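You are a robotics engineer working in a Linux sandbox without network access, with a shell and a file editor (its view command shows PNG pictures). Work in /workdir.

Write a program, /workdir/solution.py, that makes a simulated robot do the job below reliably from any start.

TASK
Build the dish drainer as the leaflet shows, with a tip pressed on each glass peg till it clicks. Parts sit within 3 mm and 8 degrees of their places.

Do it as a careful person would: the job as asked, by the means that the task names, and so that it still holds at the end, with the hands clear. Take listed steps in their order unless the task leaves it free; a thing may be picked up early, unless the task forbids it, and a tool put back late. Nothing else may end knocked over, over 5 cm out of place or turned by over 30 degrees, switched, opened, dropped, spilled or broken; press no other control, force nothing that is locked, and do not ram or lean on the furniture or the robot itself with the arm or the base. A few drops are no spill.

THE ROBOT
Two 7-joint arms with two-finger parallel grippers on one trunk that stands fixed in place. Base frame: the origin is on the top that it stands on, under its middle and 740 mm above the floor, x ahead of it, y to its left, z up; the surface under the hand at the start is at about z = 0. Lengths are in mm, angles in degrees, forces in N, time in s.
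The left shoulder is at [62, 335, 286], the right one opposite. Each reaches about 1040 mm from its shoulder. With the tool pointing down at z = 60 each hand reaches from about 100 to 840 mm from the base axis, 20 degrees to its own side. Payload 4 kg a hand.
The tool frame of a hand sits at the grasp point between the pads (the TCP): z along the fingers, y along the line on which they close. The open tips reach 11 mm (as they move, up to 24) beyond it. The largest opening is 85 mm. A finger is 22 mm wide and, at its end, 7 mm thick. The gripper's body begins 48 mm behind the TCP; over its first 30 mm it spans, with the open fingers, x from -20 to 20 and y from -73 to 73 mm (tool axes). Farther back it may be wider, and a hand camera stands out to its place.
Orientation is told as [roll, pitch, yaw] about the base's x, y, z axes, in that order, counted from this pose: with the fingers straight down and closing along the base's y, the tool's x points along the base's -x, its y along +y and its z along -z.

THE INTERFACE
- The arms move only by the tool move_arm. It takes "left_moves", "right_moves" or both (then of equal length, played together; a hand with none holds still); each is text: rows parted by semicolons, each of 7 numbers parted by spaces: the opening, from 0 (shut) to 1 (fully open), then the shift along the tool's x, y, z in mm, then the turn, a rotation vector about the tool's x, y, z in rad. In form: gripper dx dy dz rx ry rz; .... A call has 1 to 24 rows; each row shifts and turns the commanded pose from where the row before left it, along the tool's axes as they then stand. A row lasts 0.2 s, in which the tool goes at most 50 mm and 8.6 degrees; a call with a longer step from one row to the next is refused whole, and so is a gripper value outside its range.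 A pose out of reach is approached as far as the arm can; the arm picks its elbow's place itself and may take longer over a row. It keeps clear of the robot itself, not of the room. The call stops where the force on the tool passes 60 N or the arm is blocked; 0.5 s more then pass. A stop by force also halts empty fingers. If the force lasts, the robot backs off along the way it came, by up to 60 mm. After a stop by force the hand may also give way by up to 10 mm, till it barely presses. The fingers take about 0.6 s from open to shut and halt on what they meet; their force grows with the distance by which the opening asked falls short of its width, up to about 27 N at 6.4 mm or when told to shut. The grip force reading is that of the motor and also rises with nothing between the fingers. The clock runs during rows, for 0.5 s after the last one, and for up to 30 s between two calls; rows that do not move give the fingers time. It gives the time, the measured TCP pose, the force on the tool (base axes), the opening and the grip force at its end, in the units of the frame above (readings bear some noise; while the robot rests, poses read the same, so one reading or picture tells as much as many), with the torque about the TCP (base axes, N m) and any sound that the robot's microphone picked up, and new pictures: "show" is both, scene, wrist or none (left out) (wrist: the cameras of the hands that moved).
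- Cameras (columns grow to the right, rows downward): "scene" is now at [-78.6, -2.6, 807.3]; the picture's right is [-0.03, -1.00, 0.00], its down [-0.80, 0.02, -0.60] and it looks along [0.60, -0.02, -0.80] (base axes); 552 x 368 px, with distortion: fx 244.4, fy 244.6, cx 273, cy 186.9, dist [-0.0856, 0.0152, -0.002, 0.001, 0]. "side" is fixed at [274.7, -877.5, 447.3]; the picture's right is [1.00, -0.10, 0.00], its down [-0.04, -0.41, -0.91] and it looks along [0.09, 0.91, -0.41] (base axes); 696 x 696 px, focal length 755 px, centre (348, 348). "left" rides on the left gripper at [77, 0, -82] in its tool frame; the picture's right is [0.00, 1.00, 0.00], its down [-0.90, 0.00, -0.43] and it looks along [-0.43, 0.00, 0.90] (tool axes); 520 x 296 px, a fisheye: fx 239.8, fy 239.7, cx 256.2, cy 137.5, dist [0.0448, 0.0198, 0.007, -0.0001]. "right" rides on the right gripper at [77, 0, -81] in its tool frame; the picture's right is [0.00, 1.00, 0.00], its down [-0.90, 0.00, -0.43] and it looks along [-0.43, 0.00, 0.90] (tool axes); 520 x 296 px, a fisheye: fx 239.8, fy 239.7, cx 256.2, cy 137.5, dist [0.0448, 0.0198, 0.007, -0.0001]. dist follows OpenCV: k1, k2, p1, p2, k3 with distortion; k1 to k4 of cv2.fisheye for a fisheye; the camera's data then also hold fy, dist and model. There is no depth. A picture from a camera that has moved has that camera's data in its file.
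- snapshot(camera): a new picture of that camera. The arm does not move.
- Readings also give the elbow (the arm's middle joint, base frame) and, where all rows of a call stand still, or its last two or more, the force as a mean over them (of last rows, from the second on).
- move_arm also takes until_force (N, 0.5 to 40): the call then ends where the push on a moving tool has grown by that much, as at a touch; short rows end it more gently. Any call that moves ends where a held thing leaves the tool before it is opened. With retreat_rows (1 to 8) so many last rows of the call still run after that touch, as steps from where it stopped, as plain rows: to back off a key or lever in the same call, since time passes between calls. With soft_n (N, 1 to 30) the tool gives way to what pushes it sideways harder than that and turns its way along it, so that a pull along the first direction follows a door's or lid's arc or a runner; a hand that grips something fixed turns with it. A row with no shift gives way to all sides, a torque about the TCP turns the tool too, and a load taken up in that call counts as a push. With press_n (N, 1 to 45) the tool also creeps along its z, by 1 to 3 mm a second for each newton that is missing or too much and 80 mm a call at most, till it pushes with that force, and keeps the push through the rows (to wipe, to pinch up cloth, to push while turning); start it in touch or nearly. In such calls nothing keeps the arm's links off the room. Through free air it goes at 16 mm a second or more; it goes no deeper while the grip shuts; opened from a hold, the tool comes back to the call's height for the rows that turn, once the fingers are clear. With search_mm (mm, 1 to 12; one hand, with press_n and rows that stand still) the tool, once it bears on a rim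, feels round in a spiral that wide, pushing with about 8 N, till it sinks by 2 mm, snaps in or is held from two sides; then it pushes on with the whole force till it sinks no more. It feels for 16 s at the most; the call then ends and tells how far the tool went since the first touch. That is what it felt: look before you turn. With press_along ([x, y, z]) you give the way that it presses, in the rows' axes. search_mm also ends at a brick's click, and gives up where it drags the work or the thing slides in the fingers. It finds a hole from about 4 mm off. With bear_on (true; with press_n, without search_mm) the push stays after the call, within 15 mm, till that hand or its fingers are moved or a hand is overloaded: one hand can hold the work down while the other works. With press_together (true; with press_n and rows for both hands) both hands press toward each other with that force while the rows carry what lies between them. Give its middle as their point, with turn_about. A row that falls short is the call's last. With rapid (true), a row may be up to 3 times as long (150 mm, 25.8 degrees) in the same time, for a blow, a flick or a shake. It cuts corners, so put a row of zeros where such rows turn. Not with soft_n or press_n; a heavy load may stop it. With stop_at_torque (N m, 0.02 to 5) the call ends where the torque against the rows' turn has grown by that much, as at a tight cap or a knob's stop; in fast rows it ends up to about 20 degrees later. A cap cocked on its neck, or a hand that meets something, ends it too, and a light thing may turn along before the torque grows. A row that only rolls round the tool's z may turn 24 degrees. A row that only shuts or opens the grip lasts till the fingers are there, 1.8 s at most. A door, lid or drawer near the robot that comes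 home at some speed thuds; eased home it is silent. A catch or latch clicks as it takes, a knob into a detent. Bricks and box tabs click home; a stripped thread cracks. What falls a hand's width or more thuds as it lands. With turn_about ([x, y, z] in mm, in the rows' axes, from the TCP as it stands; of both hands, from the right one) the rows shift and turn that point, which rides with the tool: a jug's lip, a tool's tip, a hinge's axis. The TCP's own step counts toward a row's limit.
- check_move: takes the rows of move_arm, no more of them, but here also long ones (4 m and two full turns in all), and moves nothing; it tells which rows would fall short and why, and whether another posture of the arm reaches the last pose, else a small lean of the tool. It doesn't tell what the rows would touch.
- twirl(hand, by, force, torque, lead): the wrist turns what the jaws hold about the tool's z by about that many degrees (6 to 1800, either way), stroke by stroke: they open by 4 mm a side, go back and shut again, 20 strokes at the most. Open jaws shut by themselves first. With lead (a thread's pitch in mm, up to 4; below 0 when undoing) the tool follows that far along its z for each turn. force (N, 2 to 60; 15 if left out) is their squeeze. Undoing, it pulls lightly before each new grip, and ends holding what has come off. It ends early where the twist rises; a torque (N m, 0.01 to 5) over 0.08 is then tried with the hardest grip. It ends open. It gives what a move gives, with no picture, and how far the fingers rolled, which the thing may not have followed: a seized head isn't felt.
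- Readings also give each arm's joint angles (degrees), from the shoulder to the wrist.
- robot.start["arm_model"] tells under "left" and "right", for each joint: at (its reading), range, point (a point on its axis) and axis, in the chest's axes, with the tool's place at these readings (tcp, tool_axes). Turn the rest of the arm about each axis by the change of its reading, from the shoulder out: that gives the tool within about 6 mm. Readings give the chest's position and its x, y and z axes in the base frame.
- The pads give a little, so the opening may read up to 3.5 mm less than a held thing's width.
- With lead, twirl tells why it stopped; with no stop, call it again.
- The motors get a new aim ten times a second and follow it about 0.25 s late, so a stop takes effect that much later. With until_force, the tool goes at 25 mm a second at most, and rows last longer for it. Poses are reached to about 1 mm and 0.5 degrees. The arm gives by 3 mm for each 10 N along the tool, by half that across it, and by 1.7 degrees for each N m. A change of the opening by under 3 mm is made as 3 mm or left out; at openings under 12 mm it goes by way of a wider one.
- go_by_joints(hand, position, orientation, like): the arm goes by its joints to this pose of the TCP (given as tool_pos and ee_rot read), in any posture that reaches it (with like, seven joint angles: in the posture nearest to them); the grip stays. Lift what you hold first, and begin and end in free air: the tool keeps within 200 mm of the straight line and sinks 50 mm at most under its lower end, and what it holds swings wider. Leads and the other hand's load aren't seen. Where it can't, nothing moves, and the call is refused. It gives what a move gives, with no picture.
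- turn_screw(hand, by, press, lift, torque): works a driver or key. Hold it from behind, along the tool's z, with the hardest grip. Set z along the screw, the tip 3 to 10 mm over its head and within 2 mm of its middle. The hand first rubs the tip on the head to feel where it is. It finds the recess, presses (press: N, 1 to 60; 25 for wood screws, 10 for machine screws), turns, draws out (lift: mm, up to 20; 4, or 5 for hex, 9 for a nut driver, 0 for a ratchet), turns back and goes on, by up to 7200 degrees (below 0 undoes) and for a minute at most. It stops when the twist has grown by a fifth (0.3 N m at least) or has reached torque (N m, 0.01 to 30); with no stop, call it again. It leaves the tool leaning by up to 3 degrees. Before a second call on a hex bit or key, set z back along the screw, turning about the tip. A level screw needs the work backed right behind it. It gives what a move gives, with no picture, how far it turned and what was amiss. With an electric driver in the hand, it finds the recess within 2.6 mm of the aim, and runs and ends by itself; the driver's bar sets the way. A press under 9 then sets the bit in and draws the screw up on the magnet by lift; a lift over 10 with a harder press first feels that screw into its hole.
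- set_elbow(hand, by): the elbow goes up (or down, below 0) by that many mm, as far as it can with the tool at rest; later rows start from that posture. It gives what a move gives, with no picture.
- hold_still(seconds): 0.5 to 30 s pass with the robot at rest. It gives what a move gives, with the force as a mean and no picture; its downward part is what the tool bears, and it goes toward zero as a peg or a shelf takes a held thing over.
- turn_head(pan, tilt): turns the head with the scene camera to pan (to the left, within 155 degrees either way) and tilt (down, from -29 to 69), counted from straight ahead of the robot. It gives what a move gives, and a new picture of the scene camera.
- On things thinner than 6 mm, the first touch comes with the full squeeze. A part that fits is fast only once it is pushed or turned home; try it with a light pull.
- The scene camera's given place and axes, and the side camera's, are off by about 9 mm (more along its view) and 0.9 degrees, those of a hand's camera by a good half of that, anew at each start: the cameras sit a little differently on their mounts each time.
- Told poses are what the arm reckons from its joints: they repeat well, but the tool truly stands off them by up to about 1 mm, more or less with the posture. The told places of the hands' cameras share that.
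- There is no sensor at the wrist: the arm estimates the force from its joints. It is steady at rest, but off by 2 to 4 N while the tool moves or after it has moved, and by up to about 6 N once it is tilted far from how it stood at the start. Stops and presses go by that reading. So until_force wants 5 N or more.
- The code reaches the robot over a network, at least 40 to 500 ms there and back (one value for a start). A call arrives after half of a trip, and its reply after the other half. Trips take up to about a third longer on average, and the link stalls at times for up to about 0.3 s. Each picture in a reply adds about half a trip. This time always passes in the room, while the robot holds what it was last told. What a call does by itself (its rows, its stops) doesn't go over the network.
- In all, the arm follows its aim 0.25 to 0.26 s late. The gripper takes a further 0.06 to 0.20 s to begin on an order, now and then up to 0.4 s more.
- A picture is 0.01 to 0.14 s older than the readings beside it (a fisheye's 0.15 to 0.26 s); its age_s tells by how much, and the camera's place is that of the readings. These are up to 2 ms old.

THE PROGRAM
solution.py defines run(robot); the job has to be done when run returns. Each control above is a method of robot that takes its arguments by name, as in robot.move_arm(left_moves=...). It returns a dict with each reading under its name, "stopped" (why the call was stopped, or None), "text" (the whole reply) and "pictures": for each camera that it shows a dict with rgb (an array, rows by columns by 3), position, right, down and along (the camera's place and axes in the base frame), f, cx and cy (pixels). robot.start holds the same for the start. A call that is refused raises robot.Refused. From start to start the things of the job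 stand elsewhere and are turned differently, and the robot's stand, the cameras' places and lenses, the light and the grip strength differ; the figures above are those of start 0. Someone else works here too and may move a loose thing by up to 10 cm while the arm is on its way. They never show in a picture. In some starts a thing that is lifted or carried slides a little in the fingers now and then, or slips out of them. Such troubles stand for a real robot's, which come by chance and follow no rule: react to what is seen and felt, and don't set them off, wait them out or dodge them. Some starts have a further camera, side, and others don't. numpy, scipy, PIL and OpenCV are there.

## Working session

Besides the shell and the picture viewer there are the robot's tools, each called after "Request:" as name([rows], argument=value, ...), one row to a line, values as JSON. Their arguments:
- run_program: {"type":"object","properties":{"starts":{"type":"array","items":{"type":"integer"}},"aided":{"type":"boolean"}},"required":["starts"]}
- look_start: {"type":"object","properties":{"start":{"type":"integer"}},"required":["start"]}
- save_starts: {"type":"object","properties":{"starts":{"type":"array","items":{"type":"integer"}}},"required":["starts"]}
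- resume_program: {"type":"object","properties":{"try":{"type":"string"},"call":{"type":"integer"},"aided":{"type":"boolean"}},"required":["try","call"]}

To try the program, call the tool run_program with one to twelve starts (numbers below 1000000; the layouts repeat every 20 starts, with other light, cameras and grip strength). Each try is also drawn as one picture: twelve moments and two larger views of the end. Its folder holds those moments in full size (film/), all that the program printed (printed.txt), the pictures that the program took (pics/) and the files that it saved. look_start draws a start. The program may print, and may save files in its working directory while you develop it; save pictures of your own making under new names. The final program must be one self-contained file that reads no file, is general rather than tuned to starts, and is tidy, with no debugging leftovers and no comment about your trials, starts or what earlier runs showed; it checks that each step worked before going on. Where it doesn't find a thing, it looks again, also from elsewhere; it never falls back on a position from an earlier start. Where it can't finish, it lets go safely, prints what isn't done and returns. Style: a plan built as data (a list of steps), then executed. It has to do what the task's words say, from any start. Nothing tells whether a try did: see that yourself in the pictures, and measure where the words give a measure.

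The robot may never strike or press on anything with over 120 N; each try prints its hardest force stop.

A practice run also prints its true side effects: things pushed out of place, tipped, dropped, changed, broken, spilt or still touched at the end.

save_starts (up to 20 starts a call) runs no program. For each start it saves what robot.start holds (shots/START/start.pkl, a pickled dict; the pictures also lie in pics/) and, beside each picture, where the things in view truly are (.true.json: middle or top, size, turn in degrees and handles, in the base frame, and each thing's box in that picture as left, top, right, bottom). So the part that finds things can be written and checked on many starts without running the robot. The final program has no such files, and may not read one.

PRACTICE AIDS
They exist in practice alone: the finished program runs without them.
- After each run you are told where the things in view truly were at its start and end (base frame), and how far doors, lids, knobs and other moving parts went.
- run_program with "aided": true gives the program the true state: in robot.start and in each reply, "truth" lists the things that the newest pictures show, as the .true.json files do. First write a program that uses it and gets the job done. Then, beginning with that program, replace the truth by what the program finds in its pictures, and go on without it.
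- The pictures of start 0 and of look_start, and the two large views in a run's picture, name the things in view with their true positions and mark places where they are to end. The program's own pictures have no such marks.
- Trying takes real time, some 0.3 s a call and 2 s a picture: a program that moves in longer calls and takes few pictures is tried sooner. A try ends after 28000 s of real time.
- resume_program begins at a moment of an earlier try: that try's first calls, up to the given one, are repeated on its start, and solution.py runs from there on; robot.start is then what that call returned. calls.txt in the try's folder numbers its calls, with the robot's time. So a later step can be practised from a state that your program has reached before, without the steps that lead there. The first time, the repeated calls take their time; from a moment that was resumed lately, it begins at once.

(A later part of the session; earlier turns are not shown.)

Request:
run_program(starts=[500,501,502,503,505,507,509,510,512,515,518,519])

```text
start 500: the program ran to its end; ended at 1332 s after 720 calls; force stops 0; side effects: none; picture: runs/026_start500/film.png
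truly, at the start (base frame, mm): bamboo rail middle [180.0, 143.0, 11.0], turned 85.0 degrees; bamboo rail middle [292.0, 308.0, 22.0], turned -90.0 degrees; plate hoop middle [415.0, 392.0, 60.0], turned -90.0 degrees; plate hoop middle [415.0, 357.0, 60.0], turned -90.0 degrees; plate hoop middle [415.0, 323.0, 60.0], turned -90.0 degrees; plate hoop middle [415.0, 289.0, 60.0], turned -90.0 degrees; plate hoop middle [415.0, 255.0, 60.0], turned -90.0 degrees; plate hoop middle [415.0, 221.0, 60.0], turned -90.0 degrees; glass peg middle [463.0, -190.0, 60.0], turned -90.0 degrees; glass peg middle [463.0, -237.0, 60.0], turned -90.0 degrees; glass peg middle [463.0, -284.0, 60.0], turned -90.0 degrees; glass peg middle [463.0, -331.0, 60.0], turned -90.0 degrees; glass peg middle [463.0, -378.0, 60.0], turned -90.0 degrees; cutlery pot middle [372.0, -249.0, 50.0], turned -94.0 degrees; pot divider middle [358.0, -335.0, 58.0], turned -90.0 degrees; peg tip middle [238.0, -427.0, 8.0], turned 2.0 degrees
truly, at the end (base frame, mm): bamboo rail middle [406.0, 52.0, 32.0], turned 90.0 degrees; bamboo rail middle [306.0, 52.0, 32.0], turned -90.0 degrees; plate hoop middle [355.0, 128.0, 70.0], turned -90.0 degrees; plate hoop middle [355.0, 100.0, 70.0], turned -90.0 degrees; plate hoop middle [356.0, 66.0, 70.0], turned -90.0 degrees; plate hoop middle [356.0, 35.0, 70.0], turned -90.0 degrees; plate hoop middle [356.0, 5.0, 70.0], turned -90.0 degrees; plate hoop middle [356.0, -24.0, 70.0], turned -90.0 degrees; glass peg middle [464.0, 138.0, 70.0], turned -31.0 degrees; glass peg middle [464.0, 74.0, 70.0], turned -60.0 degrees; glass peg middle [464.0, 10.0, 70.0], turned -61.0 degrees; glass peg middle [464.0, -54.0, 70.0], turned -60.0 degrees; glass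 peg middle [464.0, -118.0, 70.0], turned -60.0 degrees; cutlery pot middle [356.0, -102.0, 60.0], turned -90.0 degrees; pot divider middle [355.0, -102.0, 72.0], turned -90.0 degrees; peg tip middle [464.0, -118.0, 119.0], turned 145.0 degrees
tip 5: the peg tip slipped out of the right hand
hoop 5: the plate hoop slipped out of the left hand
The dish drainer is built.

start 501: the program ran to its end; ended at 1278 s after 632 calls; force stops 0; side effects: none; picture: runs/026_start501/film.png
truly, at the start (base frame, mm): bamboo rail middle [156.0, 157.0, 17.0], turned -59.0 degrees; bamboo rail middle [292.0, 258.0, 22.0], turned -90.0 degrees; plate hoop middle [415.0, 342.0, 60.0], turned -90.0 degrees; plate hoop middle [415.0, 308.0, 60.0], turned -90.0 degrees; plate hoop middle [415.0, 274.0, 60.0], turned -90.0 degrees; plate hoop middle [415.0, 240.0, 60.0], turned -90.0 degrees; plate hoop middle [415.0, 206.0, 60.0], turned -90.0 degrees; plate hoop middle [415.0, 172.0, 60.0], turned -90.0 degrees; glass peg middle [463.0, -240.0, 60.0], turned -90.0 degrees; glass peg middle [463.0, -287.0, 60.0], turned -90.0 degrees; glass peg middle [463.0, -334.0, 60.0], turned -90.0 degrees; glass peg middle [463.0, -381.0, 60.0], turned -90.0 degrees; glass peg middle [463.0, -428.0, 60.0], turned -90.0 degrees; cutlery pot middle [396.0, -291.0, 50.0], turned -5.0 degrees; pot divider middle [358.0, -385.0, 58.0], turned -90.0 degrees; peg tip middle [237.0, -10.0, 21.0], turned 53.0 degrees
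truly, at the end (base frame, mm): bamboo rail middle [306.0, 3.0, 32.0], turned -90.0 degrees; bamboo rail middle [406.0, 2.0, 32.0], turned -90.0 degrees; plate hoop middle [355.0, 78.0, 70.0], turned -90.0 degrees; plate hoop middle [355.0, 47.0, 70.0], turned -90.0 degrees; plate hoop middle [355.0, 18.0, 70.0], turned -90.0 degrees; plate hoop middle [355.0, -12.0, 70.0], turned -90.0 degrees; plate hoop middle [355.0, -44.0, 70.0], turned -91.0 degrees; plate hoop middle [355.0, -74.0, 70.0], turned -90.0 degrees; glass peg middle [464.0, 88.0, 70.0], turned -89.0 degrees; glass peg middle [464.0, 24.0, 70.0], turned -59.0 degrees; glass peg middle [464.0, -40.0, 70.0], turned -59.0 degrees; glass peg middle [464.0, -104.0, 70.0], turned -59.0 degrees; glass peg middle [464.0, -168.0, 70.0], turned -60.0 degrees; cutlery pot middle [357.0, -152.0, 60.0], turned 90.0 degrees; pot divider middle [357.0, -153.0, 72.0], turned -90.0 degrees; peg tip middle [464.0, 88.0, 119.0], turned -7.0 degrees
The dish drainer is built.

start 502: the program ran to its end; ended at 1111 s after 615 calls; force stops 0; side effects: none; picture: runs/026_start502/film.png
truly, at the start (base frame, mm): bamboo rail middle [100.0, 199.0, 18.0], turned -12.0 degrees; bamboo rail middle [242.0, 308.0, 22.0], turned -90.0 degrees; plate hoop middle [365.0, 392.0, 60.0], turned -90.0 degrees; plate hoop middle [365.0, 357.0, 60.0], turned -90.0 degrees; plate hoop middle [365.0, 323.0, 60.0], turned -90.0 degrees; plate hoop middle [365.0, 289.0, 60.0], turned -90.0 degrees; plate hoop middle [365.0, 255.0, 60.0], turned -90.0 degrees; plate hoop middle [365.0, 221.0, 60.0], turned -90.0 degrees; glass peg middle [413.0, -190.0, 60.0], turned -90.0 degrees; glass peg middle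 [413.0, -237.0, 60.0], turned -90.0 degrees; glass peg middle [413.0, -284.0, 60.0], turned -90.0 degrees; glass peg middle [413.0, -331.0, 60.0], turned -90.0 degrees; glass peg middle [413.0, -378.0, 60.0], turned -90.0 degrees; cutlery pot middle [295.0, -221.0, 50.0], turned 177.0 degrees; pot divider middle [308.0, -335.0, 58.0], turned -90.0 degrees; peg tip middle [192.0, -14.0, 21.0], turned 65.0 degrees
truly, at the end (base frame, mm): bamboo rail middle [256.0, 52.0, 32.0], turned -90.0 degrees; bamboo rail middle [356.0, 52.0, 32.0], turned -90.0 degrees; plate hoop middle [305.0, 128.0, 70.0], turned -90.0 degrees; plate hoop middle [305.0, 97.0, 70.0], turned -90.0 degrees; plate hoop middle [305.0, 68.0, 70.0], turned -91.0 degrees; plate hoop middle [306.0, 38.0, 70.0], turned -90.0 degrees; plate hoop middle [305.0, 7.0, 70.0], turned -90.0 degrees; plate hoop middle [305.0, -27.0, 70.0], turned -90.0 degrees; glass peg middle [414.0, 138.0, 70.0], turned 0.0 degrees; glass peg middle [414.0, 74.0, 70.0], turned -59.0 degrees; glass peg middle [414.0, 10.0, 70.0], turned -59.0 degrees; glass peg middle [414.0, -54.0, 70.0], turned -59.0 degrees; glass peg middle [414.0, -118.0, 70.0], turned -60.0 degrees; cutlery pot middle [306.0, -102.0, 60.0], turned -90.0 degrees; pot divider middle [307.0, -102.0, 72.0], turned -90.0 degrees; peg tip middle [414.0, 74.0, 119.0], turned 66.0 degrees
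tip 1: things are not as they were last seen round the peg tip
tip 5: the fingers missed the peg tip
The dish drainer is built.

start 503: the program ran to its end; ended at 1224 s after 574 calls; force stops 0; side effects: none; picture: runs/026_start503/film.png
truly, at the start (base frame, mm): bamboo rail middle [153.0, 609.0, 11.0], turned -76.0 degrees; bamboo rail middle [296.0, 571.0, 22.0], turned -109.0 degrees; plate hoop middle [415.0, 642.0, 60.0], turned -90.0 degrees; plate hoop middle [415.0, 607.0, 60.0], turned -90.0 degrees; plate hoop middle [415.0, 573.0, 60.0], turned -90.0 degrees; plate hoop middle [415.0, 539.0, 60.0], turned -90.0 degrees; plate hoop middle [415.0, 505.0, 60.0], turned -90.0 degrees; plate hoop middle [415.0, 471.0, 60.0], turned -90.0 degrees; glass peg middle [463.0, 60.0, 60.0], turned -90.0 degrees; glass peg middle [463.0, 13.0, 60.0], turned -90.0 degrees; glass peg middle [463.0, -34.0, 60.0], turned -90.0 degrees; glass peg middle [463.0, -81.0, 60.0], turned -90.0 degrees; glass peg middle [463.0, -128.0, 60.0], turned -90.0 degrees; cutlery pot middle [369.0, -9.0, 50.0], turned 92.0 degrees; pot divider middle [358.0, -85.0, 58.0], turned -90.0 degrees; peg tip middle [227.0, -86.0, 21.0], turned -97.0 degrees
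truly, at the end (base frame, mm): bamboo rail middle [305.0, 302.0, 32.0], turned 89.0 degrees; bamboo rail middle [405.0, 301.0, 32.0], turned -91.0 degrees; plate hoop middle [355.0, 379.0, 70.0], turned -91.0 degrees; plate hoop middle [355.0, 348.0, 70.0], turned -91.0 degrees; plate hoop middle [354.0, 317.0, 70.0], turned -91.0 degrees; plate hoop middle [354.0, 286.0, 70.0], turned -91.0 degrees; plate hoop middle [354.0, 254.0, 70.0], turned -91.0 degrees; plate hoop middle [354.0, 224.0, 70.0], turned -91.0 degrees; glass peg middle [464.0, 386.0, 70.0], turned -31.0 degrees; glass peg middle [463.0, 322.0, 70.0], turned -61.0 degrees; glass peg middle [462.0, 258.0, 70.0], turned -61.0 degrees; glass peg middle [462.0, 194.0, 70.0], turned -34.0 degrees; glass peg middle [461.0, 130.0, 70.0], turned -93.0 degrees; cutlery pot middle [353.0, 147.0, 60.0], turned 89.0 degrees; pot divider middle [353.0, 146.0, 72.0], turned -90.0 degrees; peg tip middle [462.0, 194.0, 119.0], turned -41.0 degrees
The dish drainer is built.

start 505: the program ran to its end; ended at 1220 s after 654 calls; force stops 0; side effects: none; picture: runs/026_start505/film.png
truly, at the start (base frame, mm): bamboo rail middle [141.0, 185.0, 18.0], turned 166.0 degrees; bamboo rail middle [292.0, 258.0, 22.0], turned -90.0 degrees; plate hoop middle [415.0, 342.0, 60.0], turned -90.0 degrees; plate hoop middle [415.0, 308.0, 60.0], turned -90.0 degrees; plate hoop middle [415.0, 274.0, 60.0], turned -90.0 degrees; plate hoop middle [415.0, 240.0, 60.0], turned -90.0 degrees; plate hoop middle [415.0, 206.0, 60.0], turned -90.0 degrees; plate hoop middle [415.0, 172.0, 60.0], turned -90.0 degrees; glass peg middle [463.0, -240.0, 60.0], turned -90.0 degrees; glass peg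 middle [463.0, -287.0, 60.0], turned -90.0 degrees; glass peg middle [463.0, -334.0, 60.0], turned -90.0 degrees; glass peg middle [463.0, -381.0, 60.0], turned -90.0 degrees; glass peg middle [463.0, -428.0, 60.0], turned -90.0 degrees; cutlery pot middle [358.0, -275.0, 50.0], turned -90.0 degrees; pot divider middle [358.0, -385.0, 58.0], turned -90.0 degrees; peg tip middle [199.0, -97.0, 8.0], turned -90.0 degrees
truly, at the end (base frame, mm): bamboo rail middle [306.0, 2.0, 32.0], turned 90.0 degrees; bamboo rail middle [406.0, 2.0, 32.0], turned -90.0 degrees; plate hoop middle [355.0, 78.0, 70.0], turned -90.0 degrees; plate hoop middle [355.0, 48.0, 70.0], turned -90.0 degrees; plate hoop middle [355.0, 16.0, 70.0], turned -90.0 degrees; plate hoop middle [355.0, -15.0, 70.0], turned -90.0 degrees; plate hoop middle [355.0, -46.0, 70.0], turned -90.0 degrees; plate hoop middle [356.0, -77.0, 70.0], turned -90.0 degrees; glass peg middle [464.0, 88.0, 70.0], turned -31.0 degrees; glass peg middle [464.0, 24.0, 70.0], turned -60.0 degrees; glass peg middle [464.0, -40.0, 70.0], turned -60.0 degrees; glass peg middle [464.0, -104.0, 70.0], turned -60.0 degrees; glass peg middle [464.0, -168.0, 70.0], turned -63.0 degrees; cutlery pot middle [356.0, -152.0, 60.0], turned -90.0 degrees; pot divider middle [357.0, -152.0, 72.0], turned -90.0 degrees; peg tip middle [464.0, -168.0, 119.0], turned -37.0 degrees
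tip 1: the left arm has no free way to its goal
The dish drainer is built.

start 507: the program ran to its end; ended at 1230 s after 650 calls; force stops 0; side effects: none; picture: runs/026_start507/film.png
truly, at the start (base frame, mm): bamboo rail middle [196.0, 384.0, 22.0], turned -84.0 degrees; bamboo rail middle [247.0, 433.0, 22.0], turned -89.0 degrees; plate hoop middle [365.0, 442.0, 60.0], turned -90.0 degrees; plate hoop middle [365.0, 408.0, 60.0], turned -90.0 degrees; plate hoop middle [365.0, 374.0, 60.0], turned -90.0 degrees; plate hoop middle [365.0, 340.0, 60.0], turned -90.0 degrees; plate hoop middle [365.0, 306.0, 60.0], turned -90.0 degrees; plate hoop middle [365.0, 272.0, 60.0], turned -90.0 degrees; glass peg middle [413.0, -140.0, 60.0], turned -90.0 degrees; glass peg middle [413.0, -187.0, 60.0], turned -90.0 degrees; glass peg middle [413.0, -234.0, 60.0], turned -90.0 degrees; glass peg middle [413.0, -281.0, 60.0], turned -90.0 degrees; glass peg middle [413.0, -328.0, 60.0], turned -90.0 degrees; cutlery pot middle [240.0, -378.0, 47.0], turned -35.0 degrees; pot divider middle [308.0, -285.0, 58.0], turned -90.0 degrees; peg tip middle [104.0, 143.0, 10.0], turned -47.0 degrees
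truly, at the end (base frame, mm): bamboo rail middle [354.0, 101.0, 32.0], turned -91.0 degrees; bamboo rail middle [254.0, 102.0, 32.0], turned -91.0 degrees; plate hoop middle [305.0, 177.0, 70.0], turned -91.0 degrees; plate hoop middle [305.0, 148.0, 70.0], turned -91.0 degrees; plate hoop middle [304.0, 116.0, 70.0], turned -91.0 degrees; plate hoop middle [304.0, 85.0, 70.0], turned -91.0 degrees; plate hoop middle [304.0, 55.0, 70.0], turned -91.0 degrees; plate hoop middle [303.0, 22.0, 70.0], turned -91.0 degrees; glass peg middle [414.0, 186.0, 70.0], turned -90.0 degrees; glass peg middle [413.0, 122.0, 70.0], turned -91.0 degrees; glass peg middle [412.0, 58.0, 70.0], turned -91.0 degrees; glass peg middle [411.0, -6.0, 70.0], turned -105.0 degrees; glass peg middle [411.0, -70.0, 70.0], turned -35.0 degrees; cutlery pot middle [303.0, -53.0, 60.0], turned -91.0 degrees; pot divider middle [303.0, -53.0, 72.0], turned -91.0 degrees; peg tip middle [413.0, 122.0, 119.0], turned -108.0 degrees
tip 4: things are not as they were last seen round the peg tip
tip 5: the fingers missed the peg tip
tip 5: the peg tip did not touch where it should
The dish drainer is built.

start 509: the program ran to its end; ended at 1283 s after 654 calls; force stops 0; side effects: none; picture: runs/026_start509/film.png
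truly, at the start (base frame, mm): bamboo rail middle [220.0, 241.0, 22.0], turned 88.0 degrees; bamboo rail middle [317.0, 419.0, 22.0], turned 100.0 degrees; plate hoop middle [415.0, 492.0, 60.0], turned -90.0 degrees; plate hoop middle [415.0, 457.0, 60.0], turned -90.0 degrees; plate hoop middle [415.0, 423.0, 60.0], turned -90.0 degrees; plate hoop middle [415.0, 389.0, 60.0], turned -90.0 degrees; plate hoop middle [415.0, 355.0, 60.0], turned -90.0 degrees; plate hoop middle [415.0, 321.0, 60.0], turned -90.0 degrees; glass peg middle [463.0, -90.0, 60.0], turned -90.0 degrees; glass peg middle [463.0, -137.0, 60.0], turned -90.0 degrees; glass peg middle [463.0, -184.0, 60.0], turned -90.0 degrees; glass peg middle [463.0, -231.0, 60.0], turned -90.0 degrees; glass peg middle [463.0, -278.0, 60.0], turned -90.0 degrees; cutlery pot middle [381.0, -115.0, 50.0], turned 166.0 degrees; pot divider middle [358.0, -235.0, 58.0], turned -90.0 degrees; peg tip middle [218.0, -285.0, 21.0], turned -69.0 degrees
truly, at the end (base frame, mm): bamboo rail middle [406.0, 152.0, 32.0], turned 90.0 degrees; bamboo rail middle [306.0, 152.0, 32.0], turned 90.0 degrees; plate hoop middle [355.0, 228.0, 70.0], turned -90.0 degrees; plate hoop middle [355.0, 200.0, 70.0], turned -90.0 degrees; plate hoop middle [355.0, 166.0, 70.0], turned -90.0 degrees; plate hoop middle [355.0, 137.0, 70.0], turned -90.0 degrees; plate hoop middle [355.0, 104.0, 70.0], turned -90.0 degrees; plate hoop middle [356.0, 73.0, 70.0], turned -90.0 degrees; glass peg middle [464.0, 238.0, 70.0], turned 0.0 degrees; glass peg middle [464.0, 174.0, 70.0], turned -90.0 degrees; glass peg middle [464.0, 110.0, 70.0], turned -91.0 degrees; glass peg middle [464.0, 46.0, 70.0], turned -87.0 degrees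; glass peg middle [464.0, -18.0, 70.0], turned -31.0 degrees; cutlery pot middle [356.0, -2.0, 60.0], turned -90.0 degrees; pot divider middle [357.0, -3.0, 72.0], turned -90.0 degrees; peg tip middle [464.0, 46.0, 119.0], turned -8.0 degrees
The dish drainer is built.

start 510: the program ran to its end; ended at 1556 s after 696 calls; force stops 0; side effects: none; picture: runs/026_start510/film.png
truly, at the start (base frame, mm): bamboo rail middle [156.0, 170.0, 18.0], turned -149.0 degrees; bamboo rail middle [292.0, 158.0, 22.0], turned -90.0 degrees; plate hoop middle [415.0, 242.0, 60.0], turned -90.0 degrees; plate hoop middle [415.0, 208.0, 60.0], turned -90.0 degrees; plate hoop middle [415.0, 174.0, 60.0], turned -90.0 degrees; plate hoop middle [415.0, 140.0, 60.0], turned -90.0 degrees; plate hoop middle [415.0, 106.0, 60.0], turned -90.0 degrees; plate hoop middle [415.0, 72.0, 60.0], turned -90.0 degrees; glass peg middle [463.0, -340.0, 60.0], turned -90.0 degrees; glass peg middle [463.0, -387.0, 60.0], turned -90.0 degrees; glass peg middle [463.0, -434.0, 60.0], turned -90.0 degrees; glass peg middle [463.0, -481.0, 60.0], turned -90.0 degrees; glass peg middle [463.0, -528.0, 60.0], turned -90.0 degrees; cutlery pot middle [312.0, -362.0, 50.0], turned 179.0 degrees; pot divider middle [358.0, -485.0, 58.0], turned -90.0 degrees; peg tip middle [229.0, -89.0, 21.0], turned 129.0 degrees
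truly, at the end (base frame, mm): bamboo rail middle [405.0, -99.0, 32.0], turned 90.0 degrees; bamboo rail middle [305.0, -98.0, 32.0], turned 90.0 degrees; plate hoop middle [355.0, -21.0, 70.0], turned -91.0 degrees; plate hoop middle [355.0, -52.0, 70.0], turned -90.0 degrees; plate hoop middle [354.0, -83.0, 70.0], turned -90.0 degrees; plate hoop middle [354.0, -114.0, 70.0], turned -91.0 degrees; plate hoop middle [354.0, -145.0, 70.0], turned -91.0 degrees; plate hoop middle [354.0, -176.0, 70.0], turned -91.0 degrees; glass peg middle [464.0, -14.0, 70.0], turned -91.0 degrees; glass peg middle [463.0, -78.0, 70.0], turned -60.0 degrees; glass peg middle [462.0, -142.0, 70.0], turned -60.0 degrees; glass peg middle [462.0, -206.0, 70.0], turned -57.0 degrees; glass peg middle [462.0, -270.0, 70.0], turned -68.0 degrees; cutlery pot middle [354.0, -253.0, 60.0], turned -90.0 degrees; pot divider middle [355.0, -254.0, 72.0], turned -90.0 degrees; peg tip middle [464.0, -14.0, 119.0], turned 99.0 degrees
hoop 5: the plate hoop slipped out of the left hand
The dish drainer is built.

start 512: the program ran to its end; ended at 1213 s after 623 calls; force stops 0; side effects: none; picture: runs/026_start512/film.png
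truly, at the start (base frame, mm): bamboo rail middle [182.0, 155.0, 19.0], turned 46.0 degrees; bamboo rail middle [292.0, 158.0, 22.0], turned -90.0 degrees; plate hoop middle [415.0, 242.0, 60.0], turned -90.0 degrees; plate hoop middle [415.0, 208.0, 60.0], turned -90.0 degrees; plate hoop middle [415.0, 174.0, 60.0], turned -90.0 degrees; plate hoop middle [415.0, 140.0, 60.0], turned -90.0 degrees; plate hoop middle [415.0, 106.0, 60.0], turned -90.0 degrees; plate hoop middle [415.0, 72.0, 60.0], turned -90.0 degrees; glass peg middle [463.0, -340.0, 60.0], turned -90.0 degrees; glass peg middle [463.0, -387.0, 60.0], turned -90.0 degrees; glass peg middle [463.0, -434.0, 60.0], turned -90.0 degrees; glass peg middle [463.0, -481.0, 60.0], turned -90.0 degrees; glass peg middle [463.0, -528.0, 60.0], turned -90.0 degrees; cutlery pot middle [305.0, -452.0, 50.0], turned 7.0 degrees; pot divider middle [358.0, -485.0, 58.0], turned -90.0 degrees; peg tip middle [158.0, -372.0, 10.0], turned -169.0 degrees
truly, at the end (base frame, mm): bamboo rail middle [305.0, -98.0, 32.0], turned 90.0 degrees; bamboo rail middle [405.0, -99.0, 32.0], turned -90.0 degrees; plate hoop middle [355.0, -19.0, 70.0], turned -90.0 degrees; plate hoop middle [355.0, -52.0, 70.0], turned -91.0 degrees; plate hoop middle [355.0, -83.0, 70.0], turned -91.0 degrees; plate hoop middle [355.0, -112.0, 70.0], turned -90.0 degrees; plate hoop middle [355.0, -146.0, 70.0], turned -90.0 degrees; plate hoop middle [354.0, -176.0, 70.0], turned -90.0 degrees; glass peg middle [464.0, -13.0, 70.0], turned -90.0 degrees; glass peg middle [464.0, -77.0, 70.0], turned -90.0 degrees; glass peg middle [463.0, -141.0, 70.0], turned -90.0 degrees; glass peg middle [463.0, -205.0, 70.0], turned -91.0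 degrees; glass peg middle [463.0, -269.0, 70.0], turned -34.0 degrees; cutlery pot middle [355.0, -253.0, 60.0], turned 90.0 degrees; pot divider middle [355.0, -253.0, 72.0], turned -90.0 degrees; peg tip middle [464.0, -77.0, 119.0], turned -169.0 degrees
The dish drainer is built.

start 515: the program ran to its end; ended at 1169 s after 592 calls; force stops 0; side effects: none; picture: runs/026_start515/film.png
truly, at the start (base frame, mm): bamboo rail middle [193.0, 360.0, 19.0], turned -119.0 degrees; bamboo rail middle [315.0, 478.0, 22.0], turned 99.0 degrees; plate hoop middle [415.0, 492.0, 60.0], turned -90.0 degrees; plate hoop middle [415.0, 458.0, 60.0], turned -90.0 degrees; plate hoop middle [415.0, 424.0, 60.0], turned -90.0 degrees; plate hoop middle [415.0, 390.0, 60.0], turned -90.0 degrees; plate hoop middle [415.0, 356.0, 60.0], turned -90.0 degrees; plate hoop middle [415.0, 322.0, 60.0], turned -90.0 degrees; glass peg middle [463.0, -90.0, 60.0], turned -90.0 degrees; glass peg middle [463.0, -137.0, 60.0], turned -90.0 degrees; glass peg middle [463.0, -184.0, 60.0], turned -90.0 degrees; glass peg middle [463.0, -231.0, 60.0], turned -90.0 degrees; glass peg middle [463.0, -278.0, 60.0], turned -90.0 degrees; cutlery pot middle [381.0, -161.0, 50.0], turned -91.0 degrees; pot divider middle [358.0, -235.0, 58.0], turned -90.0 degrees; peg tip middle [175.0, -14.0, 10.0], turned 125.0 degrees
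truly, at the end (base frame, mm): bamboo rail middle [306.0, 152.0, 32.0], turned 90.0 degrees; bamboo rail middle [406.0, 152.0, 32.0], turned -90.0 degrees; plate hoop middle [355.0, 231.0, 70.0], turned -90.0 degrees; plate hoop middle [355.0, 198.0, 70.0], turned -91.0 degrees; plate hoop middle [355.0, 166.0, 70.0], turned -90.0 degrees; plate hoop middle [355.0, 138.0, 70.0], turned -90.0 degrees; plate hoop middle [355.0, 106.0, 70.0], turned -90.0 degrees; plate hoop middle [355.0, 73.0, 70.0], turned -90.0 degrees; glass peg middle [464.0, 238.0, 70.0], turned -31.0 degrees; glass peg middle [464.0, 174.0, 70.0], turned -59.0 degrees; glass peg middle [464.0, 110.0, 70.0], turned -90.0 degrees; glass peg middle [464.0, 46.0, 70.0], turned -60.0 degrees; glass peg middle [464.0, -18.0, 70.0], turned -30.0 degrees; cutlery pot middle [356.0, -2.0, 60.0], turned -90.0 degrees; pot divider middle [357.0, -3.0, 72.0], turned -90.0 degrees; peg tip middle [464.0, 110.0, 119.0], turned -175.0 degrees
The dish drainer is built.

start 518: the program ran to its end; ended at 1318 s after 626 calls; force stops 0; side effects: none; picture: runs/026_start518/film.png
truly, at the start (base frame, mm): bamboo rail middle [169.0, 576.0, 17.0], turned -67.0 degrees; bamboo rail middle [292.0, 558.0, 22.0], turned -90.0 degrees; plate hoop middle [415.0, 642.0, 60.0], turned -90.0 degrees; plate hoop middle [415.0, 608.0, 60.0], turned -90.0 degrees; plate hoop middle [415.0, 574.0, 60.0], turned -90.0 degrees; plate hoop middle [415.0, 540.0, 60.0], turned -90.0 degrees; plate hoop middle [415.0, 506.0, 60.0], turned -90.0 degrees; plate hoop middle [415.0, 472.0, 60.0], turned -90.0 degrees; glass peg middle [463.0, 60.0, 60.0], turned -90.0 degrees; glass peg middle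 [463.0, 13.0, 60.0], turned -90.0 degrees; glass peg middle [463.0, -34.0, 60.0], turned -90.0 degrees; glass peg middle [463.0, -81.0, 60.0], turned -90.0 degrees; glass peg middle [463.0, -128.0, 60.0], turned -90.0 degrees; cutlery pot middle [291.0, 9.0, 50.0], turned 57.0 degrees; pot divider middle [358.0, -85.0, 58.0], turned -90.0 degrees; peg tip middle [218.0, 192.0, 21.0], turned -4.0 degrees
truly, at the end (base frame, mm): bamboo rail middle [306.0, 302.0, 32.0], turned 90.0 degrees; bamboo rail middle [406.0, 302.0, 32.0], turned -90.0 degrees; plate hoop middle [356.0, 380.0, 70.0], turned -90.0 degrees; plate hoop middle [356.0, 347.0, 70.0], turned -90.0 degrees; plate hoop middle [356.0, 319.0, 70.0], turned -90.0 degrees; plate hoop middle [355.0, 287.0, 70.0], turned -90.0 degrees; plate hoop middle [355.0, 254.0, 70.0], turned -90.0 degrees; plate hoop middle [356.0, 225.0, 70.0], turned -90.0 degrees; glass peg middle [464.0, 388.0, 70.0], turned -31.0 degrees; glass peg middle [464.0, 324.0, 70.0], turned -31.0 degrees; glass peg middle [464.0, 260.0, 70.0], turned -15.0 degrees; glass peg middle [464.0, 196.0, 70.0], turned -33.0 degrees; glass peg middle [464.0, 132.0, 70.0], turned -60.0 degrees; cutlery pot middle [356.0, 148.0, 60.0], turned 90.0 degrees; pot divider middle [356.0, 147.0, 72.0], turned -90.0 degrees; peg tip middle [464.0, 388.0, 120.0], turned -4.0 degrees
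tip 3: things are not as they were last seen round the peg tip
The dish drainer is built.

start 519: the program ran to its end; ended at 1242 s after 626 calls; force stops 0; side effects: none; picture: runs/026_start519/film.png
truly, at the start (base frame, mm): bamboo rail middle [167.0, 405.0, 11.0], turned -89.0 degrees; bamboo rail middle [292.0, 408.0, 22.0], turned -90.0 degrees; plate hoop middle [415.0, 492.0, 60.0], turned -90.0 degrees; plate hoop middle [415.0, 457.0, 60.0], turned -90.0 degrees; plate hoop middle [415.0, 423.0, 60.0], turned -90.0 degrees; plate hoop middle [415.0, 389.0, 60.0], turned -90.0 degrees; plate hoop middle [415.0, 355.0, 60.0], turned -90.0 degrees; plate hoop middle [415.0, 321.0, 60.0], turned -90.0 degrees; glass peg middle [463.0, -90.0, 60.0], turned -90.0 degrees; glass peg middle [463.0, -137.0, 60.0], turned -90.0 degrees; glass peg middle [463.0, -184.0, 60.0], turned -90.0 degrees; glass peg middle [463.0, -231.0, 60.0], turned -90.0 degrees; glass peg middle [463.0, -278.0, 60.0], turned -90.0 degrees; cutlery pot middle [389.0, -147.0, 50.0], turned 180.0 degrees; pot divider middle [358.0, -235.0, 58.0], turned -90.0 degrees; peg tip middle [252.0, 209.0, 21.0], turned -164.0 degrees
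truly, at the end (base frame, mm): bamboo rail middle [306.0, 152.0, 32.0], turned 90.0 degrees; bamboo rail middle [406.0, 152.0, 32.0], turned -90.0 degrees; plate hoop middle [356.0, 231.0, 70.0], turned -90.0 degrees; plate hoop middle [356.0, 200.0, 70.0], turned -90.0 degrees; plate hoop middle [356.0, 166.0, 70.0], turned -90.0 degrees; plate hoop middle [355.0, 137.0, 70.0], turned -90.0 degrees; plate hoop middle [355.0, 104.0, 70.0], turned -90.0 degrees; plate hoop middle [355.0, 73.0, 70.0], turned -90.0 degrees; glass peg middle [464.0, 238.0, 70.0], turned 0.0 degrees; glass peg middle [464.0, 174.0, 70.0], turned -90.0 degrees; glass peg middle [464.0, 110.0, 70.0], turned -90.0 degrees; glass peg middle [464.0, 46.0, 70.0], turned -90.0 degrees; glass peg middle [464.0, -18.0, 70.0], turned -30.0 degrees; cutlery pot middle [356.0, -3.0, 60.0], turned -90.0 degrees; pot divider middle [356.0, -3.0, 72.0], turned -90.0 degrees; peg tip middle [464.0, 238.0, 119.0], turned -135.0 degrees
tip 1: the fingers missed the peg tip
The dish drainer is built.
```

```bash
cd /workdir; cmp solution.py bak/final_b.py && echo "solution.py is the build that ran"; cmp solution.py runs/026_start500/solution.py && echo same; ls runs/026_start500 runs/026_start500/film; ls runs/026_start500/pics | tail -8; cat t60.py; for s in 500 501 502 503 505 507 509 510 512 515 518 519; do echo -n "$s: "; ls runs/026_start$s/pics/*.png | wc -l; done
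```

```text
solution.py is the build that ran
same
runs/026_start500:
calls.txt
film
film.png
pics
printed.txt
solution.py

runs/026_start500/film:
00_0s.png
01_88s.png
02_166s.png
03_348s.png
04_508s.png
05_610s.png
06_727s.png
07_849s.png
08_975s.png
09_1101s.png
10_1191s.png
11_1332s.png
757_right.json
757_right.png
760_right.json
760_right.png
762_right.json
762_right.png
764_right.json
764_right.png
import cv2,sys,glob,numpy as np
def montage(ims,cols,name='v/m.png'):
    H=max(i.shape[0] for i in ims);W=max(i.shape[1] for i in ims)
    ims=[np.pad(i,((0,H-i.shape[0]),(0,W-i.shape[1]),(0,0))) for i in ims]
    while len(ims)%cols: ims.append(ims[0]*0)
    cv2.imwrite(name,np.vstack([np.hstack(ims[i:i+cols]) for i in range(0,len(ims),cols)]))
run=sys.argv[1]; cols=int(sys.argv[2]); ims=[]
for n in sys.argv[3:]:
    f=glob.glob(f'runs/{run}/pics/{int(n):03d}_*.png')[0]; im=cv2.imread(f)
    if 'scene' in f: im=cv2.resize(im[60:270,110:420],None,fx=1.3,fy=1.3,interpolation=cv2.INTER_CUBIC)
    else: im=cv2.resize(np.ascontiguousarray(im[::-1,::-1]),None,fx=.78,fy=.78,interpolation=cv2.INTER_AREA)
    cv2.putText(im,f.split('/')[-1][:-4],(3,14),0,.5,(0,0,255),2); ims.append(im)
montage(ims,cols)
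500: 171
501: 152
502: 149
503: 142
505: 154
507: 158
509: 160
510: 167
512: 150
515: 139
518: 154
519: 149
```

```bash
cd /workdir && cat > t70.py <<'E'
import cv2,glob,sys,numpy as np
def montage(ims,cols,name):
    while len(ims)%cols: ims.append(ims[0]*0)
    cv2.imwrite(name,np.vstack([np.hstack(ims[i:i+cols]) for i in range(0,len(ims),cols)]))
runs=sorted(glob.glob(f'runs/{sys.argv[1]}_*'))
for half in (0,1):
    ims=[]
    for r in runs[6*half:6*half+6]:
        fs=sorted((f for f in glob.glob(r+'/pics/*.png') if 'scene' not in f and 'side' not in f),key=lambda f:int(f.split('/')[-1].split('_')[0]))[-3:]
        for f in fs:
            im=np.ascontiguousarray(cv2.imread(f)[::-1,::-1]); cv2.putText(im,r[-3:]+' '+f.split('/')[-1][:-4],(3,14),0,.5,(0,0,255),2); ims.append(im)
    montage(ims,3,f'v/end{half}.png')
ims=[]
for r in runs:
    im=cv2.resize(cv2.imread(sorted(glob.glob(r+'/film/*.png'))[-1]),(520,346),interpolation=cv2.INTER_AREA); cv2.putText(im,r[-3:],(3,18),0,.7,(0,0,255),2); ims.append(im)
montage(ims,3,'v/end2.png')
E
python3 t70.py 026; ls -la v/end*
```

```text
-rw-r--r-- 1 agent agent 4749506 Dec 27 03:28 v/end0.png
-rw-r--r-- 1 agent agent 4841419 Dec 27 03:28 v/end1.png
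-rw-r--r-- 1 agent agent 2714854 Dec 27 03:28 v/end2.png
```

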